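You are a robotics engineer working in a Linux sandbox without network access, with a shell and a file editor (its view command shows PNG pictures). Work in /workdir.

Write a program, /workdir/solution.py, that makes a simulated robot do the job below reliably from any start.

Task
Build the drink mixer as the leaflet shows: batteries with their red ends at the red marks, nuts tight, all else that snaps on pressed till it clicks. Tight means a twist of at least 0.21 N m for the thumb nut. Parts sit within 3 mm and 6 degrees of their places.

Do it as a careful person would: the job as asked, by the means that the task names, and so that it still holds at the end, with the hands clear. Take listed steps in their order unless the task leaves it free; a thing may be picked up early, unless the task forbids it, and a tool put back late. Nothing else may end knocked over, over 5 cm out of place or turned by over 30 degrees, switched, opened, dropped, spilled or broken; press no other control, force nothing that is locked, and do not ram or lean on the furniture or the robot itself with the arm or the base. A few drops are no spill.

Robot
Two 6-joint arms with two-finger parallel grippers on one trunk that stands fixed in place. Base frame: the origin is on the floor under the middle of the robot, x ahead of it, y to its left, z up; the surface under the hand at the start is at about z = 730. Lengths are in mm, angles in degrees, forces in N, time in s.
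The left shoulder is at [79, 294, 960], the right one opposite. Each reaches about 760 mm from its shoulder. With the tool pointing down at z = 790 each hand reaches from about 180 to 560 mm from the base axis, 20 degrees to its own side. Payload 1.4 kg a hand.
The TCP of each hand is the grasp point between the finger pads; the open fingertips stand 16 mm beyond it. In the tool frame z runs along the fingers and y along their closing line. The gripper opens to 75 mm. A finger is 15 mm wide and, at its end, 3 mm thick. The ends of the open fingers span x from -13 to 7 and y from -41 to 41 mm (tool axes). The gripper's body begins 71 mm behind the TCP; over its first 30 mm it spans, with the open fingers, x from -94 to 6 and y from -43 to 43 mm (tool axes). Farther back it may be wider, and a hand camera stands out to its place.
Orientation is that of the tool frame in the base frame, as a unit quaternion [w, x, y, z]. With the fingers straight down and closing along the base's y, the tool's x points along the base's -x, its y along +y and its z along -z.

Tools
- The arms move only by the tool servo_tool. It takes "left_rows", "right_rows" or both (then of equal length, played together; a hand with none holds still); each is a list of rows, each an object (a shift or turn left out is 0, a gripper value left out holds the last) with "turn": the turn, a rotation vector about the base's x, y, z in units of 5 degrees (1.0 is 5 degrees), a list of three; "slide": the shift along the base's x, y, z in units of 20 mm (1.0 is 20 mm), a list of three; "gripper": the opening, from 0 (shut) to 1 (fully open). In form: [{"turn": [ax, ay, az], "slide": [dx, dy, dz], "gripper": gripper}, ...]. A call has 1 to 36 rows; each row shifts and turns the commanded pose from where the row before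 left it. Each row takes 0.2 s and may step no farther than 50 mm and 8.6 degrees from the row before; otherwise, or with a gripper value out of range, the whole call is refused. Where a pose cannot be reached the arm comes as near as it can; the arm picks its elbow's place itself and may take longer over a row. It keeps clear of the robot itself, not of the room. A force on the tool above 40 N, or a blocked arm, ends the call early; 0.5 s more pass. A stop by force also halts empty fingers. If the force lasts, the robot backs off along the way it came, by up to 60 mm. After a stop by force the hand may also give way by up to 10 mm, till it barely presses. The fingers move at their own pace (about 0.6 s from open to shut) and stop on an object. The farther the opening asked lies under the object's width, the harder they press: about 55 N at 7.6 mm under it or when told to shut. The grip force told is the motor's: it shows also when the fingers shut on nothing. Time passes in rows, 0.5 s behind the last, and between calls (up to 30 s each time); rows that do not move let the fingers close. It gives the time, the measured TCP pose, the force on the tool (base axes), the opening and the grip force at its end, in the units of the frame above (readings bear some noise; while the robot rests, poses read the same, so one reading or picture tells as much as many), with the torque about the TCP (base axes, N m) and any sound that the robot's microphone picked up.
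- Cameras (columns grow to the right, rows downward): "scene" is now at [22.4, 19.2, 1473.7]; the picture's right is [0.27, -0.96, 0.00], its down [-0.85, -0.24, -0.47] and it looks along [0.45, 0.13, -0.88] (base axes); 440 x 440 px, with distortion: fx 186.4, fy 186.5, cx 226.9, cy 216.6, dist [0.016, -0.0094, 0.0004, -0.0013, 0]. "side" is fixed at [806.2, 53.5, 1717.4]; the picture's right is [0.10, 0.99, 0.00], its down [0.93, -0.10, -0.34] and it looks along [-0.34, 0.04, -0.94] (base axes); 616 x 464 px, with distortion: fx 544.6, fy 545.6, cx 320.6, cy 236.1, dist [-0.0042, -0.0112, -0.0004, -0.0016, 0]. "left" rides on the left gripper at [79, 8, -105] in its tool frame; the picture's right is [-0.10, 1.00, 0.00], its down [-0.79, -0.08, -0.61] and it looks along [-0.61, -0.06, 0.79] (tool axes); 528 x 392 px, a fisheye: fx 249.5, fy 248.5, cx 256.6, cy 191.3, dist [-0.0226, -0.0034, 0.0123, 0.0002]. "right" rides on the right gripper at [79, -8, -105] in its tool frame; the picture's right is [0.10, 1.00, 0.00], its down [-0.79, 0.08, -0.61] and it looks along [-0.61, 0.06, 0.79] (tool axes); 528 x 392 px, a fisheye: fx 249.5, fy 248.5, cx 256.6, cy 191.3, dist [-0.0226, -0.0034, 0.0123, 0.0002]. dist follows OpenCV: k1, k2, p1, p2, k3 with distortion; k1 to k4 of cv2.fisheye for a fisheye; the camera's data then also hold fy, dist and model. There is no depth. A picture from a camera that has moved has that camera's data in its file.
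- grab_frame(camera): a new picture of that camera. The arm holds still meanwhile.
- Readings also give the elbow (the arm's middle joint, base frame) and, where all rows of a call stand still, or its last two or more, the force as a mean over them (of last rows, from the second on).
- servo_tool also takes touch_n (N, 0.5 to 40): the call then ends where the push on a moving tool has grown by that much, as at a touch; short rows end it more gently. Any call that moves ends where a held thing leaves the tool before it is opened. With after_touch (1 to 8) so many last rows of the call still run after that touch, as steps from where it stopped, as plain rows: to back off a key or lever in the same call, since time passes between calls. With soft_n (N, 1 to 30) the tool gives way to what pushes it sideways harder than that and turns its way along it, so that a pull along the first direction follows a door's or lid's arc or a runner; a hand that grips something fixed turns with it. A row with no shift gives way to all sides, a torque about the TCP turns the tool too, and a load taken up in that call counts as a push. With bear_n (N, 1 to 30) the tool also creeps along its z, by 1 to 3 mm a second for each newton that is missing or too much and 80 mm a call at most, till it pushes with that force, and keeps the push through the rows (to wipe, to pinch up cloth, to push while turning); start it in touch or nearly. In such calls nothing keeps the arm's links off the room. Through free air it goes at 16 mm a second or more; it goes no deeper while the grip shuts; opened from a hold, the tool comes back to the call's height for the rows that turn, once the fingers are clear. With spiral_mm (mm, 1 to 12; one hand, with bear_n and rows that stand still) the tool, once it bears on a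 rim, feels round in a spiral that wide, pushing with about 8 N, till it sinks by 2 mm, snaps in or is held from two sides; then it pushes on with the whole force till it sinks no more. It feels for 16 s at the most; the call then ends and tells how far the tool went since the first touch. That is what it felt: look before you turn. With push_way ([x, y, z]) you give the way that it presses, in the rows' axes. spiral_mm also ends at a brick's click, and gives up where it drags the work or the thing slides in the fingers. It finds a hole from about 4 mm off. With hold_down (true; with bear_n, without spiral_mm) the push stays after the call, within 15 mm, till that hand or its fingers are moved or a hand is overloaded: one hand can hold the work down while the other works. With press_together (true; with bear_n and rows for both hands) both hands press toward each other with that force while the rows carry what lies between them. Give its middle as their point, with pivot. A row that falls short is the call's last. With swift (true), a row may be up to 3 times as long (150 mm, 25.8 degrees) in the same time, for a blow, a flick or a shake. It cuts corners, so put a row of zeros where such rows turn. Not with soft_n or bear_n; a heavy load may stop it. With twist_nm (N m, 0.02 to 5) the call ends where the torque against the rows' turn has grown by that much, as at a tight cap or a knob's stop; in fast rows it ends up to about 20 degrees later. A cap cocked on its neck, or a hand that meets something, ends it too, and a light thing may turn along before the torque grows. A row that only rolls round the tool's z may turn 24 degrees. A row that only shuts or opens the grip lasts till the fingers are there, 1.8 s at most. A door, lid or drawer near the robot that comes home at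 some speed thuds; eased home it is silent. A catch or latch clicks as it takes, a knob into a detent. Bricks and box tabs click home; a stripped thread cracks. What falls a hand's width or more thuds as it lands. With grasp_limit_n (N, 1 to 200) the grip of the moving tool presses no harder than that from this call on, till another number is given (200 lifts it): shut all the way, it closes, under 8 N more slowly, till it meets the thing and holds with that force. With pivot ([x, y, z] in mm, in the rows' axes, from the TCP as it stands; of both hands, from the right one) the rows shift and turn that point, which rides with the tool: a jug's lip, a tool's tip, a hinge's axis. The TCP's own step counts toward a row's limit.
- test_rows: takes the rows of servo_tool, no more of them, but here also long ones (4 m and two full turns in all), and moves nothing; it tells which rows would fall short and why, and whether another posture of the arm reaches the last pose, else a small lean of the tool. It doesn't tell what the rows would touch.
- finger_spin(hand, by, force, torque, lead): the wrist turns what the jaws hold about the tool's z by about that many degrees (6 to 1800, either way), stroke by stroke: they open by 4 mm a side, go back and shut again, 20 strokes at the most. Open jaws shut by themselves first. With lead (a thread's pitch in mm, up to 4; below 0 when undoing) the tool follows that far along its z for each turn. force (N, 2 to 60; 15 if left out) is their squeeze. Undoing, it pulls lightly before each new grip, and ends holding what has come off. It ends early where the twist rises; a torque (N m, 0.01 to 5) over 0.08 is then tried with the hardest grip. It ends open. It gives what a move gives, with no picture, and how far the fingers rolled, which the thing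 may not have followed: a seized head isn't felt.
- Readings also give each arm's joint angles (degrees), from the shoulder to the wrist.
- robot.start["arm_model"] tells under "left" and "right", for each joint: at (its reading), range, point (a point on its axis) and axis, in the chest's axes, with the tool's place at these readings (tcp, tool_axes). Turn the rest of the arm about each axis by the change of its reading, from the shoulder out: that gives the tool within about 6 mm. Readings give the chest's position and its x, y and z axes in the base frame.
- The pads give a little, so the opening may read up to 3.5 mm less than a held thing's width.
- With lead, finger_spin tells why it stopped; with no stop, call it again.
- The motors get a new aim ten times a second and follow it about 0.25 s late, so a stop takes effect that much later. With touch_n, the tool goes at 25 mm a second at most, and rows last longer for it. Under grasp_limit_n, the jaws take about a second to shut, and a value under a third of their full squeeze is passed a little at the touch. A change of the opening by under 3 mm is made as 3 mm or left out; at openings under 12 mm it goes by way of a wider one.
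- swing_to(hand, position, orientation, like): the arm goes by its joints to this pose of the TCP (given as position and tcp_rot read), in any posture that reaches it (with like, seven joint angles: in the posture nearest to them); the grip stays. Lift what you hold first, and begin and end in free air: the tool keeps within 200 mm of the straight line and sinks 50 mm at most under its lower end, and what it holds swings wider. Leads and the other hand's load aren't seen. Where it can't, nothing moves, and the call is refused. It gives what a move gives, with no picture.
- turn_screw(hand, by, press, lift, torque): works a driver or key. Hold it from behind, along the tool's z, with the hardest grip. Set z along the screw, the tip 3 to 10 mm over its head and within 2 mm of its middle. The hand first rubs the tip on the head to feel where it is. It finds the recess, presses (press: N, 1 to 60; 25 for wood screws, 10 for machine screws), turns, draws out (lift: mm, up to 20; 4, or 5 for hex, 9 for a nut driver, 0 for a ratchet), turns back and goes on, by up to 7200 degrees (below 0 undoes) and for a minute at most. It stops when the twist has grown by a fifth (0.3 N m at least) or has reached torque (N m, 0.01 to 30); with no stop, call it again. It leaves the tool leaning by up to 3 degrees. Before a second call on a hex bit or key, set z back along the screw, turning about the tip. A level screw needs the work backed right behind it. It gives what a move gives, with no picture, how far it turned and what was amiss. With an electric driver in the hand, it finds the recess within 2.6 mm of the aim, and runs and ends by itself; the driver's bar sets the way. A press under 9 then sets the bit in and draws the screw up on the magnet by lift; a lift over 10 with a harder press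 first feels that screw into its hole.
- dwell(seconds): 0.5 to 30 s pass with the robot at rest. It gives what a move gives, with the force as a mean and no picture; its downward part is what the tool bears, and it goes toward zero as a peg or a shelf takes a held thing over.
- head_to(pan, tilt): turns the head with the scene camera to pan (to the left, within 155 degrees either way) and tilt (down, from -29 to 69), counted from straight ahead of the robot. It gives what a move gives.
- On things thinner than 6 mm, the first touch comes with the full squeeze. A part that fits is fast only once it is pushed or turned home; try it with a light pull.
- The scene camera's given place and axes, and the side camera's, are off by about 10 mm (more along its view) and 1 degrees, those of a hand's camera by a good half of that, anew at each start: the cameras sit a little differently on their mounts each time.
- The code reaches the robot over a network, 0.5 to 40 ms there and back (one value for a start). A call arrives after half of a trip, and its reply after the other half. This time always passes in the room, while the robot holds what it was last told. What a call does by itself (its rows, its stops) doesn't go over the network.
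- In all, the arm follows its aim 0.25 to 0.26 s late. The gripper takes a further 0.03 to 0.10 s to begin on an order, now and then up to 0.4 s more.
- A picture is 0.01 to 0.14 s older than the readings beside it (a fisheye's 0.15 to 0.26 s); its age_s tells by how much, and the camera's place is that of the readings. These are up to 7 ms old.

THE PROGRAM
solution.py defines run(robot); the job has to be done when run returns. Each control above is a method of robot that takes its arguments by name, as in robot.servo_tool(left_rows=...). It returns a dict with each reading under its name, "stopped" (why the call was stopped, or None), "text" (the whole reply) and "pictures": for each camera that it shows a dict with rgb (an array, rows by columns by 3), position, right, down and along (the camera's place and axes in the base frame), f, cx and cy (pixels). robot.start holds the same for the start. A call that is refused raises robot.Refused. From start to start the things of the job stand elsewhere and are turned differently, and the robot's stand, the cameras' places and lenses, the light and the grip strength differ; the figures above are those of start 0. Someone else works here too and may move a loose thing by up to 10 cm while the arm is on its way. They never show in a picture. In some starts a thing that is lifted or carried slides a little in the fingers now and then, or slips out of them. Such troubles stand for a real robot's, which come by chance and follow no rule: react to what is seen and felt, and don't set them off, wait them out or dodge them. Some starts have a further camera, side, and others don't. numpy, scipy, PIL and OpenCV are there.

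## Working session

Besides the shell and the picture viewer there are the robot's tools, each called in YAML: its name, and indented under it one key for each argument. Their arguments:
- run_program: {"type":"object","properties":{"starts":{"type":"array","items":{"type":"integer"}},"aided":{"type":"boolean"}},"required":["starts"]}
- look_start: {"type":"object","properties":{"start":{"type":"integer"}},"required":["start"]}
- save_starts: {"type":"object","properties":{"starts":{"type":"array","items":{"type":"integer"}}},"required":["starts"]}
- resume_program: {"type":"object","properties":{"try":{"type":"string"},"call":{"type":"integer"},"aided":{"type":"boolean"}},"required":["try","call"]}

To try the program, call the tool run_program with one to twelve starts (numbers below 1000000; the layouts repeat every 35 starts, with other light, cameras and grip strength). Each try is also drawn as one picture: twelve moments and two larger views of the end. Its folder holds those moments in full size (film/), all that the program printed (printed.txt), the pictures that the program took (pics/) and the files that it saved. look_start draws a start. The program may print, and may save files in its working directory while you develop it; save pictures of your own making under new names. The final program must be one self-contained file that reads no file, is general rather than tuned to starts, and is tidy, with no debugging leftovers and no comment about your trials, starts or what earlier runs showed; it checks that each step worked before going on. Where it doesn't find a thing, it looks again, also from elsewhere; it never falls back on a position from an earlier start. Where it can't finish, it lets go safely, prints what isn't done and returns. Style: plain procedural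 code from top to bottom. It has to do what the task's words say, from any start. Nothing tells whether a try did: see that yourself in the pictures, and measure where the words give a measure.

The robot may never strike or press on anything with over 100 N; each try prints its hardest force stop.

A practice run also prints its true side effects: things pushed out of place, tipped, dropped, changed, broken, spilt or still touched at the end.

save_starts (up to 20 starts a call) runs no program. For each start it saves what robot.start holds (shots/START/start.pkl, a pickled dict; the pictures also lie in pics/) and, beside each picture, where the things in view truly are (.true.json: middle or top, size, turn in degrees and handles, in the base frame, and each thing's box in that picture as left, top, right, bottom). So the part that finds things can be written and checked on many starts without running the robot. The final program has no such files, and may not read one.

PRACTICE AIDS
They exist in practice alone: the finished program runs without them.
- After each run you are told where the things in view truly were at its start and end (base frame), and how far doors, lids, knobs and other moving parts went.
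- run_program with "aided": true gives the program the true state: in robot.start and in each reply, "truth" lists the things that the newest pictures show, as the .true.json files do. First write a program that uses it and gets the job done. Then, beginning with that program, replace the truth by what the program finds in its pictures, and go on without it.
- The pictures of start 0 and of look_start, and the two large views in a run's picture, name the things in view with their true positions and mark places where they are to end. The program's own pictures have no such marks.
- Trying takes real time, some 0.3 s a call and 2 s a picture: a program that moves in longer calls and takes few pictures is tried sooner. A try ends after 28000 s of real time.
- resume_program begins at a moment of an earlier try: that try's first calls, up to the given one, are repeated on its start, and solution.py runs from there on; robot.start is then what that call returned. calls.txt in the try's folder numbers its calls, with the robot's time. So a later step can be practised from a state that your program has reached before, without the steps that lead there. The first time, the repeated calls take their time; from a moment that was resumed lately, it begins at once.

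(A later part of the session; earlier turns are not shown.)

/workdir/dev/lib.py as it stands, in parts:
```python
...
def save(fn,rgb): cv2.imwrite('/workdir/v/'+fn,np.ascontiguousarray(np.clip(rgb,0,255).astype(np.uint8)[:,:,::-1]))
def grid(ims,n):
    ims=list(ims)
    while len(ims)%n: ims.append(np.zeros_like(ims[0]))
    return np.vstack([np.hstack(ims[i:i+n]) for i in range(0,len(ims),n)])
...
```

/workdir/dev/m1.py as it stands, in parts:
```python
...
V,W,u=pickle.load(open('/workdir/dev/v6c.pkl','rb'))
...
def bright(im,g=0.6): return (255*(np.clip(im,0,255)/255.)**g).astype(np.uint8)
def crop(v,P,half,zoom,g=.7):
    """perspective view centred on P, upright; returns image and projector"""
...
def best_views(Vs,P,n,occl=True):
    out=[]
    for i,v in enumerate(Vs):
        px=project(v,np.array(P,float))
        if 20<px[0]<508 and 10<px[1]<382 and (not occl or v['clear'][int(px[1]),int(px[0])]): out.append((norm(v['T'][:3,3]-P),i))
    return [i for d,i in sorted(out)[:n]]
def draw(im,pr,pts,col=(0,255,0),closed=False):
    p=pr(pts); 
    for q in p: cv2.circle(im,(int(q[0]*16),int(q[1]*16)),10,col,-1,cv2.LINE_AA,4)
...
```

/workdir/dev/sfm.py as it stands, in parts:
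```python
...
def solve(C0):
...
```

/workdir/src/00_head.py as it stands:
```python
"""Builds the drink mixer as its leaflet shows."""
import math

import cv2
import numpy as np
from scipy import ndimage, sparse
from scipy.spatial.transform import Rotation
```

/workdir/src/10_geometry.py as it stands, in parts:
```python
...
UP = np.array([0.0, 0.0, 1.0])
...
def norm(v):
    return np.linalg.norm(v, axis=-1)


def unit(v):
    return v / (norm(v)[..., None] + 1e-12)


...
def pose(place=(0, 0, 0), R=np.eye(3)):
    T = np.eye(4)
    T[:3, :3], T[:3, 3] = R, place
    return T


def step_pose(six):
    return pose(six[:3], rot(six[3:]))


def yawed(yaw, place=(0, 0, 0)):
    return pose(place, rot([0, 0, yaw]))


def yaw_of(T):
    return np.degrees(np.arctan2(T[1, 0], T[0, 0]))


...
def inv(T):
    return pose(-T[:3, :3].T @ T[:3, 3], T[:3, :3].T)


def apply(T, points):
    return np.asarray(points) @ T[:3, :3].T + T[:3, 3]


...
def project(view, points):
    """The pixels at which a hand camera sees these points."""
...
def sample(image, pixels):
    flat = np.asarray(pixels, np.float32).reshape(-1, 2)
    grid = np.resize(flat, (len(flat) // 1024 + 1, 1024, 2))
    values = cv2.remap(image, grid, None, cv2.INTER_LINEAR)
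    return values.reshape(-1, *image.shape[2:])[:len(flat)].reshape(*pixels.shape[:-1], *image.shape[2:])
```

View /workdir/v/a.png

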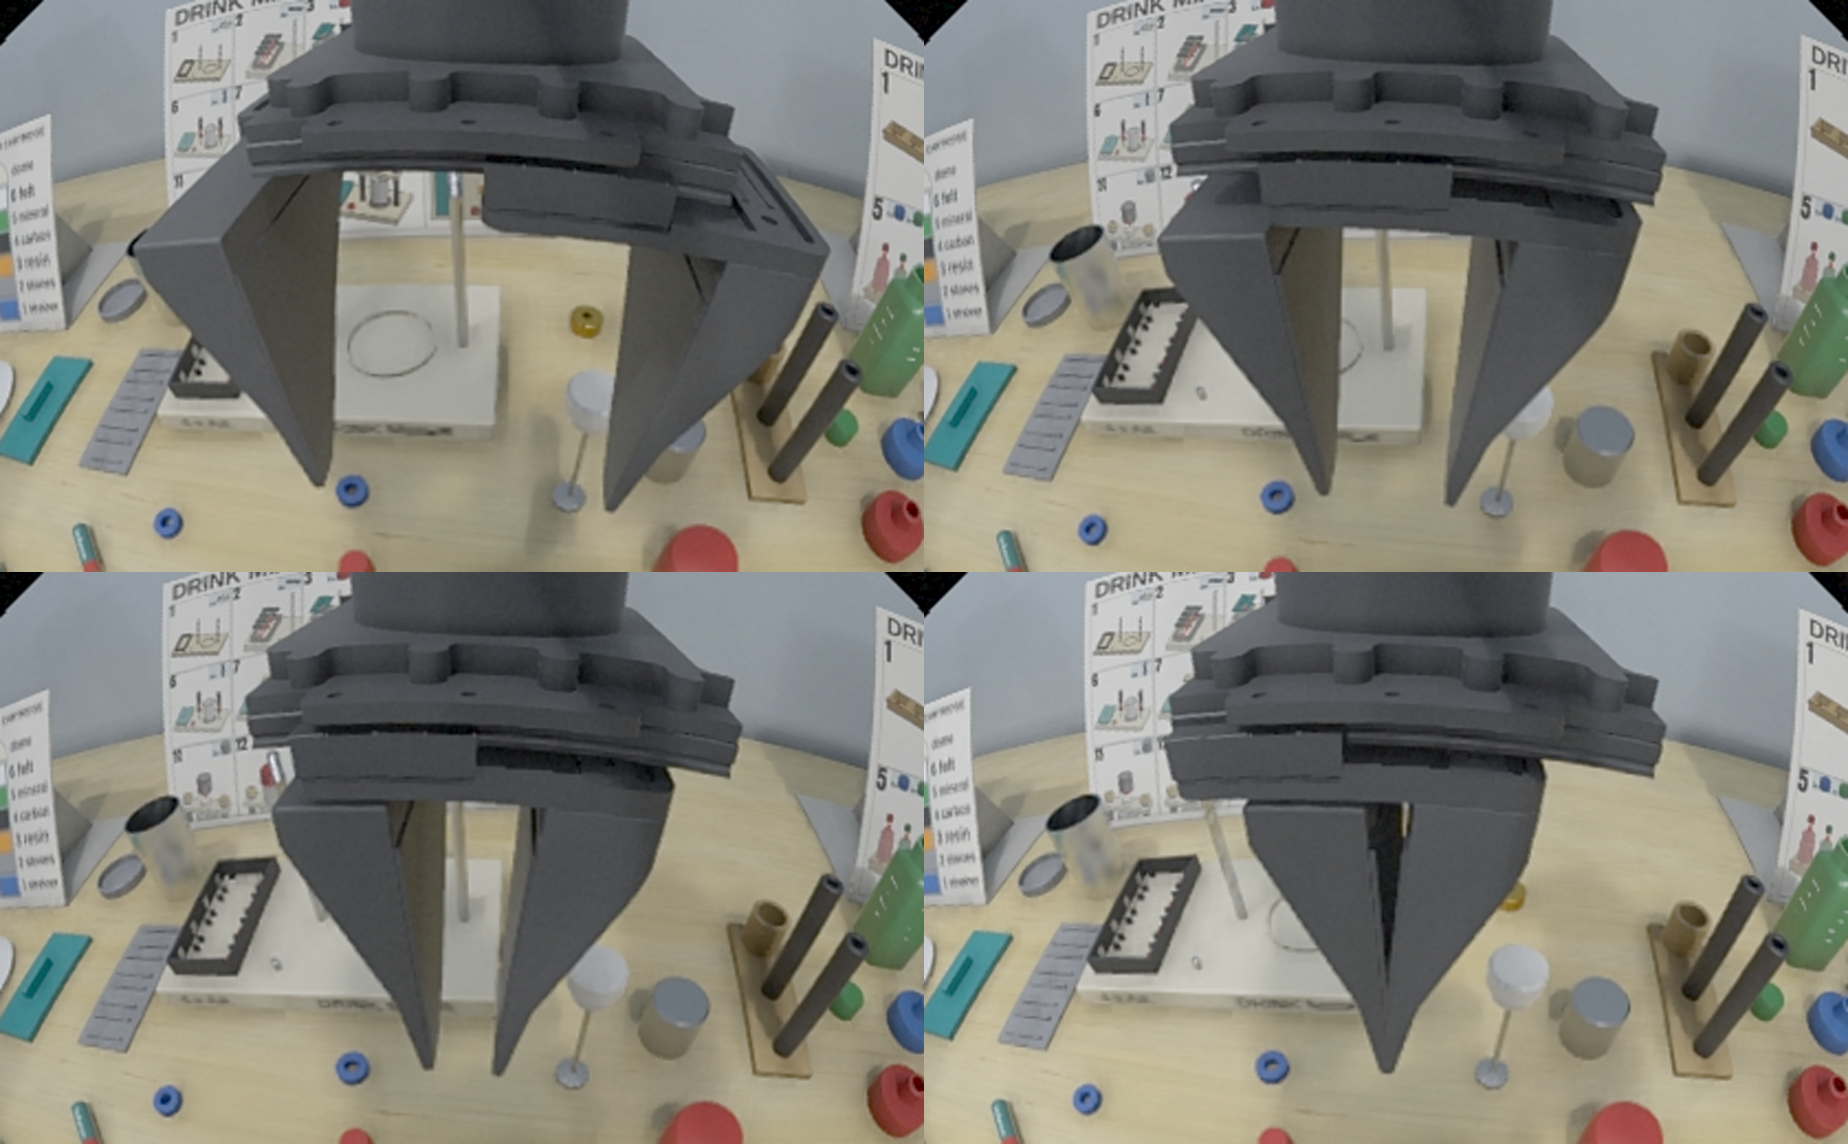

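```bash
cd /workdir; cat > /tmp/a.py <<'EOF'
exec(open('/workdir/dev/m1.py').read())
print(u[:24]); print(u[24:48])
for h,first,off in(('left',24,0),('right',30,24)):
    M=step_pose(u[off+18:off+24])@V[first]['mount']; c=M[:3,3]; print(h,c)
    vs=[dict(V[first+k],T=M) for k in range(5)]
    # rectified: phi (row), t=y/rho (col)
    phis=np.radians(np.arange(28,70,.1)); ts=np.arange(-.9,.9,.002)
    D=np.stack(np.broadcast_arrays(-np.sin(phis)[:,None],ts[None,:],np.cos(phis)[:,None]),-1)
    ims=[cv2.remap(v['rgb'],project(v,c+100*D).astype(np.float32),None,cv2.INTER_CUBIC).astype(np.float32) for v in vs]
    if h=='right': save('a.png',grid([bright(i[::-1]) for i in ims[:4]],2))
    for ph in list(np.arange(29,36,.5))+list(np.arange(36,66,2)):
        r=int(round((ph-28)/.1)); E=[]
        for im in ims[:4]:
            g=im[r].mean(1); dark=g<62
            lab,n=ndimage.label(dark); segs=[s[0] for s in ndimage.find_objects(lab) if s[0].stop-s[0].start>2]
            w=vs[len(E)]['width']; e=[]
            for sg in(-1,1):
                rho=75/np.sin(np.radians(ph)) if ph<50 else 100
                tc=(sg*(w/2+2+max(0,ph-33)*.3)-c[1])/rho; k=(tc+.9)/.002
                if not segs: e+=[np.nan]*2; continue
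                s=min(segs,key=lambda s:max(s.start-k,k-s.stop))
                if max(s.start-k,k-s.stop)>15: e+=[np.nan]*2; continue
                d=np.abs(np.gradient(ndimage.gaussian_filter1d(g,1.5)))
                for b in(s.start,s.stop):
                    a=np.arange(max(b-7,0),min(b+8,len(g))); p=a[d[a].argmax()]; a=np.arange(max(p-4,0),min(p+5,len(g))); ww=np.maximum(d[a]-.5*d[p],0); e.append(-.9+.002*(a*ww).sum()/ww.sum())
            E.append(e)
        E=np.array(E); ws=np.array([v['width'] for v in vs[:4]])/2; s=''
        for k,sg in enumerate((-1,-1,1,1)):
            if np.isnan(E[:,k]).any(): s+=' '*30; continue
            p=np.polyfit(sg*ws,E[:,k],1); rho=1/p[0]; res=np.abs(np.polyval(p,sg*ws)-E[:,k]).max()*rho
            s+=' | %6.1f %6.1f %6.1f (%.1f)'%(c[0]-rho*np.sin(np.radians(ph)),p[1]*rho+c[1],c[2]+rho*np.cos(np.radians(ph)),res)
        if s.strip(): print(ph,s)
EOF
python3 /tmp/a.py
```

```text
[  0.75   0.57  -3.77   0.27  -1.01   0.3   -1.2    0.25   0.19   2.53  -0.54  -1.12  -0.01   0.    -0.01   0.03   0.13   0.   -10.06  -3.21   2.37   0.07  -0.58   1.4 ]
[-0.75 -0.57  0.41 -0.07 -0.78  0.19  0.77  0.01  0.29 -1.87 -1.92 -1.42 -0.    0.   -0.02 -0.05  0.    0.    0.36 -0.71 -3.26  0.44 -0.3  -1.36]
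left [  70.08    7.57 -101.13]
29.5  |    6.7   -0.4   10.9 (0.0) |    4.4    2.0   14.9 (0.1)                                                            
30.0  |    6.6   -0.9    8.8 (0.1) |    3.3    2.1   14.5 (0.0)                                                            
30.5  |    6.6   -1.4    6.6 (0.0) |    2.0    2.1   14.4 (0.0) |    1.5    2.6   15.3 (0.1) |    7.9    4.4    4.4 (2.6)
31.0  |    6.7   -1.7    4.3 (0.1) |    0.3    2.0   15.1 (0.0) |   15.0   -2.9   -9.5 (3.6) |    4.5    6.8    8.1 (0.1)
31.5  |    6.8   -2.0    2.1 (0.1) |   -1.3    1.8   15.3 (0.1) |   -1.1    2.6   15.0 (0.2) |    4.7    7.0    5.6 (0.0)
32.0  |    6.8   -2.4    0.1 (0.0) |   -2.7    1.9   15.3 (0.0) |   -3.6    3.0   16.8 (0.6) |    4.6    7.4    3.6 (0.1)
32.5  |    6.6   -2.8   -1.5 (0.1) |   -3.6    2.0   14.6 (0.0) |   -5.6    3.1   17.6 (0.5) |    4.6    7.7    1.7 (0.0)
33.0  |    6.6   -3.2   -3.4 (0.1) |   -5.1    1.9   14.6 (0.1) |   -8.0    3.5   19.1 (1.0) |   27.5    3.2  -35.5 (4.6)
33.5  |    6.7   -3.4   -5.4 (0.1) |   -5.9    2.0   13.6 (0.1) |   -1.0    0.8    6.3 (2.6) |   26.2    3.7  -34.9 (4.4)
34.0  |    6.9   -3.6   -7.5 (0.0) |   -7.0    1.8   13.1 (0.1) |    9.2   -3.1  -10.9 (3.3) |   25.0    4.2  -34.3 (4.1)
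34.5  |    6.6   -4.1   -8.8 (0.1) |   -7.4    2.0   11.6 (0.1) |   -9.5    2.8   14.7 (0.4) |   23.9    4.6  -34.0 (3.8)
35.0  |    6.6   -4.5  -10.4 (0.1) |   -8.1    2.0   10.5 (0.1) |  -10.6    2.8   14.1 (0.5) |   22.6    5.1  -33.3 (3.6)
35.5  |    6.9   -4.7  -12.5 (0.1) |   -9.0    2.0    9.8 (0.1) |  -12.2    3.0   14.2 (0.7) |   21.1    5.7  -32.5 (3.3)
36  |    6.9   -5.1  -14.1 (0.1) |   -9.5    2.1    8.4 (0.1) |  -12.5    2.9   12.5 (0.6) |   19.5    6.5  -31.5 (3.2)
38  |    7.2   -7.5  -20.7 (0.1) |  -13.4    1.8    5.7 (0.2) |  -13.1    2.0    5.3 (0.1) |   18.8   10.7  -35.5 (7.8)
40  |    7.2   -9.9  -26.2 (0.2) |  -16.2    1.9    1.7 (0.1) |  -16.1    1.9    1.6 (0.1) |   10.9   14.5  -30.6 (7.0)
42  |   -3.4  -20.6  -19.5 (2.8) |  -32.9    3.1   13.3 (4.5) |  -20.9    2.3   -0.1 (0.1) |   -8.6   30.3  -13.8 (12.7)
44  |    2.6  -17.9  -31.2 (1.2) |  -26.8    2.8   -0.9 (2.8) |  -24.1    2.5   -3.6 (0.1) |   -7.4   29.1  -20.9 (9.8)
46  |    7.3  -15.8  -40.5 (0.2) |  -31.5    2.0   -3.0 (2.8) |  -25.5    2.3   -8.8 (0.0) |    4.1   21.3  -37.4 (0.0)
48  |    7.6  -17.4  -44.9 (0.0) |  -20.6    5.2  -19.5 (1.5) |  -29.2    2.7  -11.8 (0.1) |    4.0   23.0  -41.6 (0.0)
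50  |    7.7  -18.9  -48.8 (0.1) |  -27.7    2.7  -19.0 (2.4) |  -50.1    4.4   -0.3 (2.1) |    4.2   24.5  -45.9 (0.0)
52  |    6.9  -21.1  -51.7 (0.2) |  -29.2    3.3  -23.5 (3.0) |  -36.0    3.1  -18.2 (0.1) |   15.2   21.1  -58.3 (2.8)
54  |   10.5  -20.0  -57.9 (0.9) |  -33.4    3.8  -25.9 (3.3) |  -38.5    3.1  -22.2 (0.1) |    2.8   27.5  -52.2 (0.6)
56  |    6.6  -22.8  -58.3 (0.2) |  -52.2    3.6  -18.7 (12.4) |  -41.7    3.4  -25.7 (0.0) |    2.9   27.3  -55.8 (0.1)
58  |    5.4  -23.6  -60.7 (0.3) |  -44.5   -0.4  -29.6 (0.0) |  -45.4    3.5  -29.0 (0.0) |  -12.0   38.5  -49.8 (3.6)
60  |    3.5  -22.6  -62.7 (0.1) |  -47.5   -0.6  -33.3 (0.1) |  -47.3    3.5  -33.4 (0.1) |    2.7   27.4  -62.2 (0.0)
62  |   -2.9  -23.2  -62.3 (0.1) |   38.8   31.2  -84.5 (7.5) |   17.1  -32.7  -73.0 (7.9) |    6.9   25.3  -67.5 (0.8)
64  |  -13.4  -26.5  -60.4 (0.6) |   38.5   31.3  -85.7 (7.6) |   13.6  -33.0  -73.6 (7.2) |    5.2   26.1  -69.5 (0.6)
right [  80.01   -7.84 -106.96]
31.5                                                              |    3.0    1.4   18.7 (1.5) |   10.4    2.8    6.6 (2.9)
32.0  |    3.6   -2.5   15.4 (0.1) |    3.7    0.8   15.2 (0.7) |    2.8    1.0   16.6 (0.8) |    9.5    3.3    5.9 (1.8)
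32.5  |    3.4   -2.9   13.3 (0.0) |    2.7    0.6   14.3 (0.3) |    2.3    0.8   15.1 (0.2) |    8.3    3.7    5.6 (0.4)
33.0  |    3.4   -3.4   11.0 (0.1) |    1.1    0.7   14.5 (0.3) |    0.7    0.9   15.1 (0.1) |    7.1    4.4    5.4 (0.0)
33.5  |    3.3   -3.8    8.9 (0.2) |   -1.0    0.7   15.4 (0.2) |   -1.0    1.1   15.5 (0.1) |    7.9    4.5    1.9 (0.1)
34.0  |    3.3   -4.2    6.7 (0.0) |   -2.8    0.7   15.8 (0.1) |   -2.5    1.1   15.4 (0.2) |    8.0    4.8   -0.2 (0.2)
34.5  |    3.4   -4.5    4.6 (0.1) |   -4.5    0.8   16.0 (0.4) |   -3.7    1.0   14.9 (0.1) |    8.2    5.2   -2.5 (0.0)
35.0  |    3.5   -4.8    2.2 (0.1) |   -5.7    0.9   15.4 (0.3) |   -4.6    0.9   13.9 (0.1) |    7.4    5.8   -3.2 (0.1)
35.5  |    3.3   -5.3    0.5 (0.1) |   -6.9    0.8   14.8 (0.2) |   -5.2    0.8   12.5 (0.1) |    7.8    6.0   -5.7 (0.1)
36  |   20.8   -3.1  -25.4 (2.9) |   -7.7    0.9   13.8 (0.1) |   -6.1    0.8   11.5 (0.1) |    8.0    6.2   -7.9 (0.1)
38  |   19.8   -4.2  -29.9 (2.8) |  -12.0    0.9   10.8 (0.2) |    1.3   -4.7   -6.3 (1.2) |    4.3   10.3  -10.0 (0.8)
40  |    8.9   -9.5  -22.2 (5.4) |  -13.3    1.5    4.2 (0.2) |  -13.5    1.1    4.4 (0.1) |    8.6    9.9  -21.8 (0.0)
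42  |    3.8  -11.8  -22.3 (0.5) |  -17.2    1.5    1.0 (0.4) |  -17.5    1.4    1.3 (0.1) |   12.1   10.8  -31.6 (0.7)
44  |    3.1  -14.3  -27.3 (0.1) |  -19.7    1.7   -3.8 (0.4) |  -20.4    1.6   -3.0 (0.1) |    9.1   14.5  -33.5 (0.1)
46  |   26.9   -9.6  -55.7 (4.0) |  -21.9    1.7   -8.6 (0.4) |  -24.0    2.0   -6.5 (0.1) |   17.5   12.4  -46.6 (0.6)
48  |   15.9  -14.5  -49.2 (2.1) |  -23.5    1.8  -13.8 (0.7) |  -26.3    2.0  -11.3 (0.0) |    9.1   18.7  -43.1 (0.0)
50  |   12.4  -17.3  -50.2 (1.6) |  -25.2    2.0  -18.7 (0.8) |  -30.1    2.4  -14.6 (0.1) |    8.7   22.6  -47.1 (2.0)
52  |    5.5  -21.3  -48.8 (0.4) |  -30.4    2.4  -20.7 (1.5) |  -33.1    2.6  -18.6 (0.0) |   -0.4   31.9  -44.1 (6.9)
54  |    2.1  -23.7  -50.4 (0.0) |  -38.8    0.4  -20.6 (0.0) |  -36.5    3.0  -22.3 (0.1) |    9.3   23.9  -55.6 (0.0)
56  |    1.3  -24.5  -53.8 (0.0) |  -42.3    0.4  -24.5 (0.1) |  -40.7    3.5  -25.5 (0.1) |    8.6   24.7  -58.8 (0.1)
58  |    1.1  -24.6  -57.6 (0.1) |  -46.0    0.2  -28.2 (0.0) |  -44.6    4.0  -29.1 (0.1) |   12.7   22.1  -64.9 (0.8)
60  |    1.1  -24.6  -61.4 (0.0) |  -49.3   -0.0  -32.3 (0.1) |  -33.8   -0.5  -41.2 (1.7) |    7.0   23.3  -64.8 (0.7)
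62  |    1.2  -24.5  -65.0 (0.0) |   15.6   36.4  -72.7 (8.3) |   44.1  -29.8  -87.9 (7.5) |   -2.0   25.2  -63.4 (1.0)
64  |    1.3  -24.5  -68.6 (0.0) |   14.8   35.6  -75.1 (7.0) |   42.8  -30.1  -88.8 (7.7) |  -18.3   31.4  -59.0 (0.8)
```

```bash
cd /workdir; cat > /tmp/a.py <<'EOF'
exec(open('/workdir/dev/m1.py').read())
ims=[]
for name,P,half in(('knob',[322,-68,738],20),('nut',[309,-357,737],20),('ring',[336,77,734],20),('cap',[345,-275,748],36),('motor',[430,-260,750],36),('whisk',[394,-194,830],28),('whiskfoot',[394,-194,735],20),('bridge',[263,-169,736],28)):
    ids=best_views(W,np.array(P,float),4); print(name,ids,[int(norm(W[i]['T'][:3,3]-P)) for i in ids])
    ims+=[cv2.resize(crop(W[i],P,half,112/half,.8)[0],(224,224)) for i in ids]
save('a.png',grid(ims,8))
EOF
python3 /tmp/a.py
```

```text
knob [40, 34, 35, 39] [172, 201, 212, 249]
nut [37, 38, 39, 36] [173, 173, 239, 272]
ring [35, 34, 33, 25] [114, 144, 157, 162]
cap [46, 39, 41, 45] [202, 217, 227, 248]
motor [42, 46, 41, 39] [244, 266, 275, 279]
whisk [83, 41, 42, 43] [190, 202, 210, 225]
whiskfoot [40, 42, 41, 46] [202, 255, 269, 278]
bridge [39, 42, 41, 37] [177, 224, 227, 238]
```

View /workdir/v/a.png

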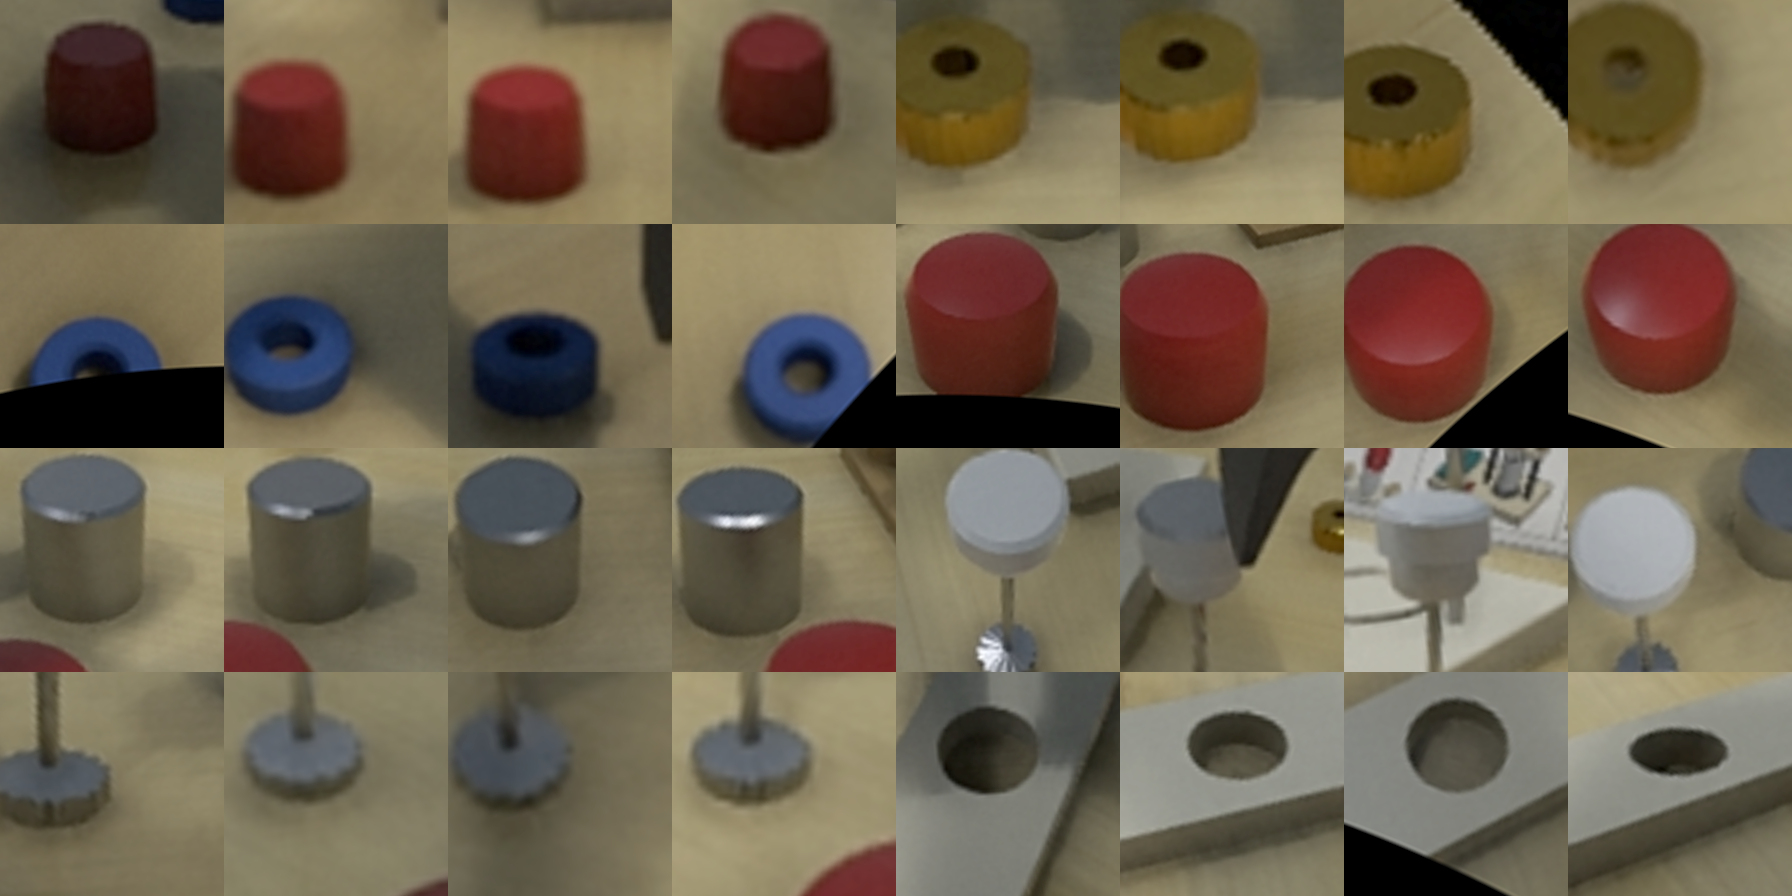

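```bash
cd /workdir; cat > src/20_shapes.py <<'EOF'
# ---------------------------------------------------------------- shapes
# A shape is a list of pieces: upright drums, which may taper and have a bore, and convex blocks.

def drum(low, high, radius, top=None, bore=0, at=(0, 0)):
    return {"low": low, "high": high, "radius": radius, "top": top or radius, "bore": bore, "at": np.array([*at, 0.0])}


def hull(corners):
    corners = np.array(corners, float)
    return {"corners": corners, "planes": np.unique(ConvexHull(corners).equations.round(5), axis=0)}


def block(xs, ys, zs):
    return hull([(x, y, z) for x in xs for y in ys for z in zs])


def circle(radius, z, count):
    angles = 2 * np.pi * (np.arange(count) + 0.5) / count
    return np.c_[radius * np.cos(angles), radius * np.sin(angles), np.full(count, z)]


def line(start, end, spacing):
    """Points along a straight edge, clear of its ends, each with the edge's direction."""
    count = int(np.clip(norm(end - start) / spacing, 2, 24))
    return np.c_[start + np.outer((np.arange(count) + 0.7) / (count + 0.4), end - start), np.tile(unit(end - start), (count, 1))]


def edges(shape, eye):
    """Points and directions along the rims, flanks and edges that a shape may show to this eye."""
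    found = []
    for piece in shape:
        if "planes" in piece:
            found += [line(piece["corners"][k], piece["corners"][k + bit], 4) for k in range(8) for bit in (1, 2, 4) if not k & bit]
            continue
        for radius, z in ((piece["radius"], piece["low"]), (piece["top"], piece["high"]), (piece["bore"], piece["high"])):
            if radius > 3:
                rim = circle(radius, z, int(12 + radius * 1.3))
                found.append(np.c_[rim + piece["at"], unit(np.cross(UP, rim))])
        toward, slope = eye - piece["at"], (piece["top"] - piece["radius"]) / (piece["high"] - piece["low"])
        opening = (piece["radius"] + slope * (toward[2] - piece["low"])) / (norm(toward[:2]) + 1e-6)
        if abs(opening) < 0.9 and piece["high"] - piece["low"] > 3:
            for angle in math.atan2(toward[1], toward[0]) + np.array([-1, 1]) * math.acos(opening):
                out = np.array([math.cos(angle), math.sin(angle), 0])
                found.append(line(piece["at"] + out * piece["radius"] + UP * piece["low"],
                                  piece["at"] + out * piece["top"] + UP * piece["high"], 2.5))
    return np.vstack(found)


def hides(shape, points, eye, grown):
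    """Which of these points the shape, grown by so much, hides from the eye."""
    hidden, way = np.zeros(len(points), bool), eye - points + 1e-7
    for piece in shape:
        if "planes" in piece:
            normals = piece["planes"][:, :3]
            rate = way @ normals.T
            crossing = (grown - piece["planes"][:, 3] - points @ normals.T) / rate
            hidden |= np.where(rate < 0, crossing, 0).max(1).clip(0) < np.where(rate > 0, crossing, 1).min(1).clip(None, 1)
            continue
        p = points - piece["at"]
        first, last = np.sort((np.array([[piece["low"] - grown], [piece["high"] + grown]]) - p[:, 2]) / way[:, 2], 0).clip(0, 1)
        slope = (piece["top"] - piece["radius"]) / (piece["high"] - piece["low"])
        radius, rate = piece["radius"] + grown + slope * (p[:, 2] - piece["low"]), slope * way[:, 2]
        nearest = (radius * rate - (p[:, :2] * way[:, :2]).sum(1)) / np.maximum((way[:, :2] ** 2).sum(1) - rate ** 2, 1e-6)
        shares = np.array([first, last, nearest.clip(first, last)])
        off = norm(p[:, :2] + shares[..., None] * way[:, :2])
        hidden |= (first < last) & (off < radius + rate * shares).any(0) & (off.max(0) > piece["bore"] - grown)
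    return hidden
EOF
sed -i 's/^from scipy.spatial.transform import Rotation/from scipy.spatial import ConvexHull\nfrom scipy.spatial.transform import Rotation/' src/00_head.py
cat > src/40_fit.py <<'EOF'
# ---------------------------------------------------------------- fitting shapes to pictures

def shown_edges(shape, T, view, others):
    """The shape's edge points, with their directions, that lie open to this picture."""
    eye = view["T"][:3, 3]
    own_eye = apply(inv(T), eye)
    found = edges(shape, own_eye)
    found = found[~hides(shape, found[:, :3], own_eye, -0.25)]
    points, ways = apply(T, found[:, :3]), found[:, 3:] @ T[:3, :3].T
    keep = sample(view["field"], project(view, points)) > 0.99
    for other, place in others:
        if keep.any():
            keep[keep] = ~hides(other, apply(inv(place), points[keep]), apply(inv(place), eye), 1.0)
    return points[keep], ways[keep]


def seek_edges(view, points, ways, span):
    """How many pixels off each edge point the picture has its edge, how clear that is, and the pixels per mm of shift."""
    at = project(view, points)
    slopes = (project(view, points[:, None] + 0.1 * np.eye(3)) - at[:, None]) / 0.1
    along = unit(np.einsum("nk,nkj->nj", ways, slopes))
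    across = along[:, ::-1] * [1, -1]
    steps = np.arange(-span - 1, span + 1.1, 0.5)
    pixels = at[:, None] + steps[:, None] * across[:, None]
    profile = sum(sample(view["colour"], pixels + aside * along[:, None]) for aside in (-1, 0, 1)) / 3
    change = profile[:, 2:] - profile[:, :-2]
    change = norm(change - 0.4 * change.mean(2, keepdims=True))
    before, middle, after = change[:, :-2], change[:, 1:-1], change[:, 2:]
    merit = ((middle >= before) & (middle > after)) * np.minimum(middle, 0.1 + 0.3 * middle) * np.exp(-(steps[2:-2] / span) ** 2)
    best = np.arange(len(at)), merit.argmax(1)
    offset = steps[2:-2][best[1]] + 0.25 * (after - before)[best] / np.maximum((2 * middle - before - after)[best], 1e-6)
    strength = np.maximum(middle[best] * (merit[best] > 0) - 0.015, 0)
    return offset.clip(-span, span), strength / (strength + 0.04), np.einsum("nj,nkj->nk", across, slopes)


def fit(shape, T, views, spread, others=(), frame=None, spans=(4, 3, 2, 1.5, 1.5)):
    """Moves a shape, within a spread given in the frame's axes, onto the pictures' edges.
    Gives its pose and how well its edges are borne out, from 0 to 1."""
    frame = T if frame is None else frame
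    moved, placed, match = np.zeros(6), T, 0.0
    for span in spans:
        rows = []
        for view in views:
            points, ways = shown_edges(shape, placed, view, [*others, *view["hands"]])
            if len(points):
                offset, clarity, slopes = seek_edges(view, points, ways, span)
                slopes = slopes @ frame[:3, :3]
                rows.append(np.c_[slopes, np.radians(np.cross(apply(inv(frame), points), slopes)), offset, clarity])
        if sum(map(len, rows)) < 8:
            return T, 0.0
        rows = np.vstack(rows)
        J, offset, clarity, step = rows[:, :6], rows[:, 6], rows[:, 7], np.zeros(6)
        for scale in (span, span / 2, span / 3, span / 4):
            weight = clarity / (1 + ((offset - J @ step) / scale) ** 2)
            step = np.linalg.solve((J.T * weight) @ J + np.diag(np.power(spread, -2.0)), J.T @ (weight * offset) - moved / np.square(spread))
        moved = moved + step
        placed = frame @ step_pose(moved) @ inv(frame) @ T
        match = np.mean(clarity * np.exp(-((offset - J @ step) / 0.8) ** 2))
    return placed, match
EOF
cat >> dev/m1.py <<'EOF'
def prep(v):
    rgb=v['rgb'].astype(np.float32); r,g,b=rgb.transpose(2,0,1)
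    w=(r>1.3*b)&(g>.75*r)&(g<1.05*r)&(r>40)&(b>.3*r)
    v['colour']=rgb/np.median(rgb[w],0); 
    v['field']=cv2.erode(v['clear'].astype(np.uint8),np.ones((5,5)),borderValue=0).astype(np.float32); v['hands']=[]
def fit_dims(make,p,T,views,free,spans=(4,3,2,2,1.5,1.5,1.5),posefree=(0,1),others=()):
    """make(**p) -> shape; finite-difference on dims"""
    p=dict(p)
    for span in spans:
        rows=[]
        for v in views:
            eye=apply(inv(T),v['T'][:3,3]); sh=make(**p); E=edges(sh,eye); P=apply(T,E[:,:3]); Wd=E[:,3:]@T[:3,:3].T
            k=~hides(sh,E[:,:3],eye,-.25)&(sample(v['field'],project(v,P))>.99)
            for o,pl in others: k&=~hides(o,apply(inv(pl),P),apply(inv(pl),v['T'][:3,3]),1)
            if not k.any(): continue
            off,cl,sl=seek_edges(v,P[k],Wd[k],span); cols=[]
            for f in free:
                E2=edges(make(**{**p,f:p[f]+1e-4}),eye)
                if len(E2)!=len(E): E2=E+(E-edges(make(**{**p,f:p[f]-1e-4}),eye))
                cols.append((((E2[k,:3]-E[k,:3])/1e-4)@T[:3,:3].T*sl).sum(1))
            s=sl@T[:3,:3]; J6=np.c_[s,np.radians(np.cross(E[k,:3],s))]
            rows.append(np.c_[np.array(cols).T.reshape(k.sum(),-1),J6[:,list(posefree)],off,cl])
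        R=np.vstack(rows); J,off,cl=R[:,:-2],R[:,-2],R[:,-1]; st=np.zeros(J.shape[1])
        for sc in(span,span/2,span/3,span/4):
            w=cl/(1+((off-J@st)/sc)**2); H=(J.T*w)@J+np.eye(len(st))*.3; st=np.linalg.solve(H,J.T@(w*off))
        for f,d in zip(free,st): p[f]+=d
        six=np.zeros(6); six[list(posefree)]=st[len(free):]; T=T@step_pose(six)
    sd=np.sqrt(np.diag(np.linalg.inv(H)))
    print({f:'%.1f(%.1f)'%(p[f],s) for f,s in zip(free,sd)},T[:3,3],round(yaw_of(T),1),'match %.2f'%np.mean(cl*np.exp(-((off-J@st)/.8)**2)))
    return p,T
def overlay(shape,T,v,P,half,size,others=()):
    im,pr=crop(v,P,half,size/2/half,.8); im=cv2.resize(im,(size,size))
    pts,_=shown_edges(shape,T,v,[*others,*v.get('hands',[])])
    if len(pts): draw(im,pr,pts)
    return im
EOF
cat > /tmp/a.py <<'EOF'
exec(open('/workdir/dev/m1.py').read())
for v in W: prep(v)
ims=[]; out={}
def go(name,make,p,T,free,half,zc,n=16,**k):
    P=T[:3,3]+UP*zc; ids=best_views(W,P,n); print(name,end=' ')
    p,T=fit_dims(make,p,T,[W[i] for i in ids],free,**k); P=T[:3,3]+UP*zc; out[name]=T
    ims.extend(overlay(make(**p),T,W[i],P,half,300) for i in ids[:3:2])
xyz=(0,1,2)
go('knob',lambda r,r2,h,h1:[drum(0,h1,r),drum(h1,h,r,r2)],dict(r=10,r2=8.5,h=18,h1=12),pose([327,-63,730]),['r','r2','h'],20,9,posefree=xyz)
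go('nut',lambda r,h,b:[drum(0,h,r,bore=b)],dict(r=14,h=14,b=4.5),pose([308,-352,730]),['r','h','b'],22,7,posefree=xyz)
go('nut2',lambda r,h,b:[drum(0,h,r,bore=b)],dict(r=14,h=14,b=4.5),pose([557,-200,730]),['r','h','b'],22,7,posefree=xyz)
go('ring',lambda r,h,b:[drum(0,h,r,bore=b)],dict(r=11,h=9,b=5),pose([333,80,730]),['r','h','b'],20,4,posefree=xyz)
go('cap',lambda r,r2,h,h1:[drum(0,h1,r),drum(h1,h,r,r2)],dict(r=23,r2=20,h=38,h1=32),pose([347,-267,730]),['r','r2','h','h1'],40,19,posefree=xyz,spans=(8,6,4,3,2,2,1.5,1.5))
go('motor',lambda r,h:[drum(0,h,r)],dict(r=19,h=40),pose([432,-250,730]),['r','h'],40,19,posefree=xyz,spans=(8,6,4,3,2,2,1.5,1.5))
go('whisk',lambda r,r2,h,h1,h2,rs,rd,hd:[drum(0,hd,rd),drum(hd,h2,rs),drum(h2,h1,r2),drum(h1,h,r)],dict(r=14.5,r2=11.5,h=112,h1=101,h2=91,rs=2,rd=10.5,hd=5),pose([393,-190,730]),['r','r2','h','h1','h2','rs','rd','hd'],30,100,posefree=xyz,n=24)
go('dish',lambda r,r2,h,b:[drum(0,h,r,r2,bore=b)],dict(r=29,r2=30.5,h=13,b=28),pose([565,273,730]),['r','r2','h','b'],45,6,posefree=xyz)
go('beaker',lambda r,r2,h:[drum(0,h,r,r2)],dict(r=25,r2=29,h=90),pose([554,177,730]),['r','r2','h'],70,45,posefree=xyz)
go('sleeve',lambda r,h,b:[drum(0,h,r,bore=b)],dict(r=9,h=114,b=5),pose([424,-342,738]),['r','h','b'],25,105,posefree=xyz)
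go('bridge',lambda l,w,h,b,s,d:[block((-l,l),(-w,w),(0,h)),drum(h-.1,h,b),drum(h-.1,h,s,at=(d,0)),drum(h-.1,h,s,at=(-d,0))],dict(l=68,w=22,h=12,b=12.5,s=5,d=52),yawed(-170,[261,-165,730]),list('lwhbsd'),80,6,posefree=(0,1,2,5))
go('cover',lambda l,w,h,a,b,c:[block((-w,w),(-l,l),(0,h)),block((-a,a),(-b,b),(h,c))],dict(l=61.5,w=32.5,h=8,a=6,b=22,c=21),yawed(-93,[420,293,730]),list('lwhabc'),75,6,posefree=(0,1,2,5))
save('a.png',grid(ims,6)); pickle.dump(out,open('dev/poses2.pkl','wb'))
EOF
python3 /tmp/a.py
```

```text
knob {'r': '10.4(0.1)', 'r2': '8.6(0.1)', 'h': '16.9(0.2)'} [327.23 -60.18 729.46] 0.0 match 0.55
nut {'r': '11.8(0.1)', 'h': '16.6(0.5)', 'b': '5.3(0.2)'} [ 307.18 -351.34  727.3 ] 0.0 match 0.20
nut2 {'r': '12.4(0.1)', 'h': '11.9(0.5)', 'b': '5.4(0.2)'} [ 557.66 -197.56  731.72] 0.0 match 0.25
ring {'r': '7.5(0.1)', 'h': '13.3(0.4)', 'b': '7.5(0.1)'} [332.73  82.02 724.09] 0.0 match 0.32
cap {'r': '24.2(0.1)', 'r2': '21.0(0.1)', 'h': '36.0(0.3)', 'h1': '28.1(0.4)'} [ 349.24 -262.92  730.32] 0.0 match 0.56
motor {'r': '19.8(0.1)', 'h': '40.2(0.2)'} [ 437.53 -247.52  730.11] 0.0 match 0.63
whisk {'r': '14.6(0.1)', 'r2': '10.5(0.2)', 'h': '111.1(0.3)', 'h1': '100.2(0.3)', 'h2': '90.2(0.4)', 'rs': '0.2(0.1)', 'rd': '8.7(0.1)', 'hd': '0.0(0.4)'} [ 396.31 -184.43  730.29] 0.0 match 0.39
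dish {'r': '27.5(0.1)', 'r2': '29.6(0.1)', 'h': '9.9(0.2)', 'b': '27.7(0.1)'} [561.57 280.95 731.25] 0.0 match 0.27
beaker {'r': '24.3(0.3)', 'r2': '30.0(0.1)', 'h': '92.2(0.6)'} [554.12 179.17 727.49] 0.0 match 0.12
sleeve {'r': '8.4(0.1)', 'h': '123.1(0.5)', 'b': '3.7(0.2)'} [ 424.97 -340.63  729.89] 0.0 match 0.16
bridge {'l': '67.7(0.1)', 'w': '21.8(0.1)', 'h': '12.2(0.2)', 'b': '12.5(0.1)', 's': '4.6(0.1)', 'd': '53.9(0.1)'} [ 265.48 -161.72  730.32] -168.4 match 0.71
cover {'l': '64.5(0.2)', 'w': '28.3(0.2)', 'h': '8.8(0.5)', 'a': '3.3(0.1)', 'b': '21.4(0.6)', 'c': '19.2(0.5)'} [417.34 292.52 730.57] -91.4 match 0.19
```

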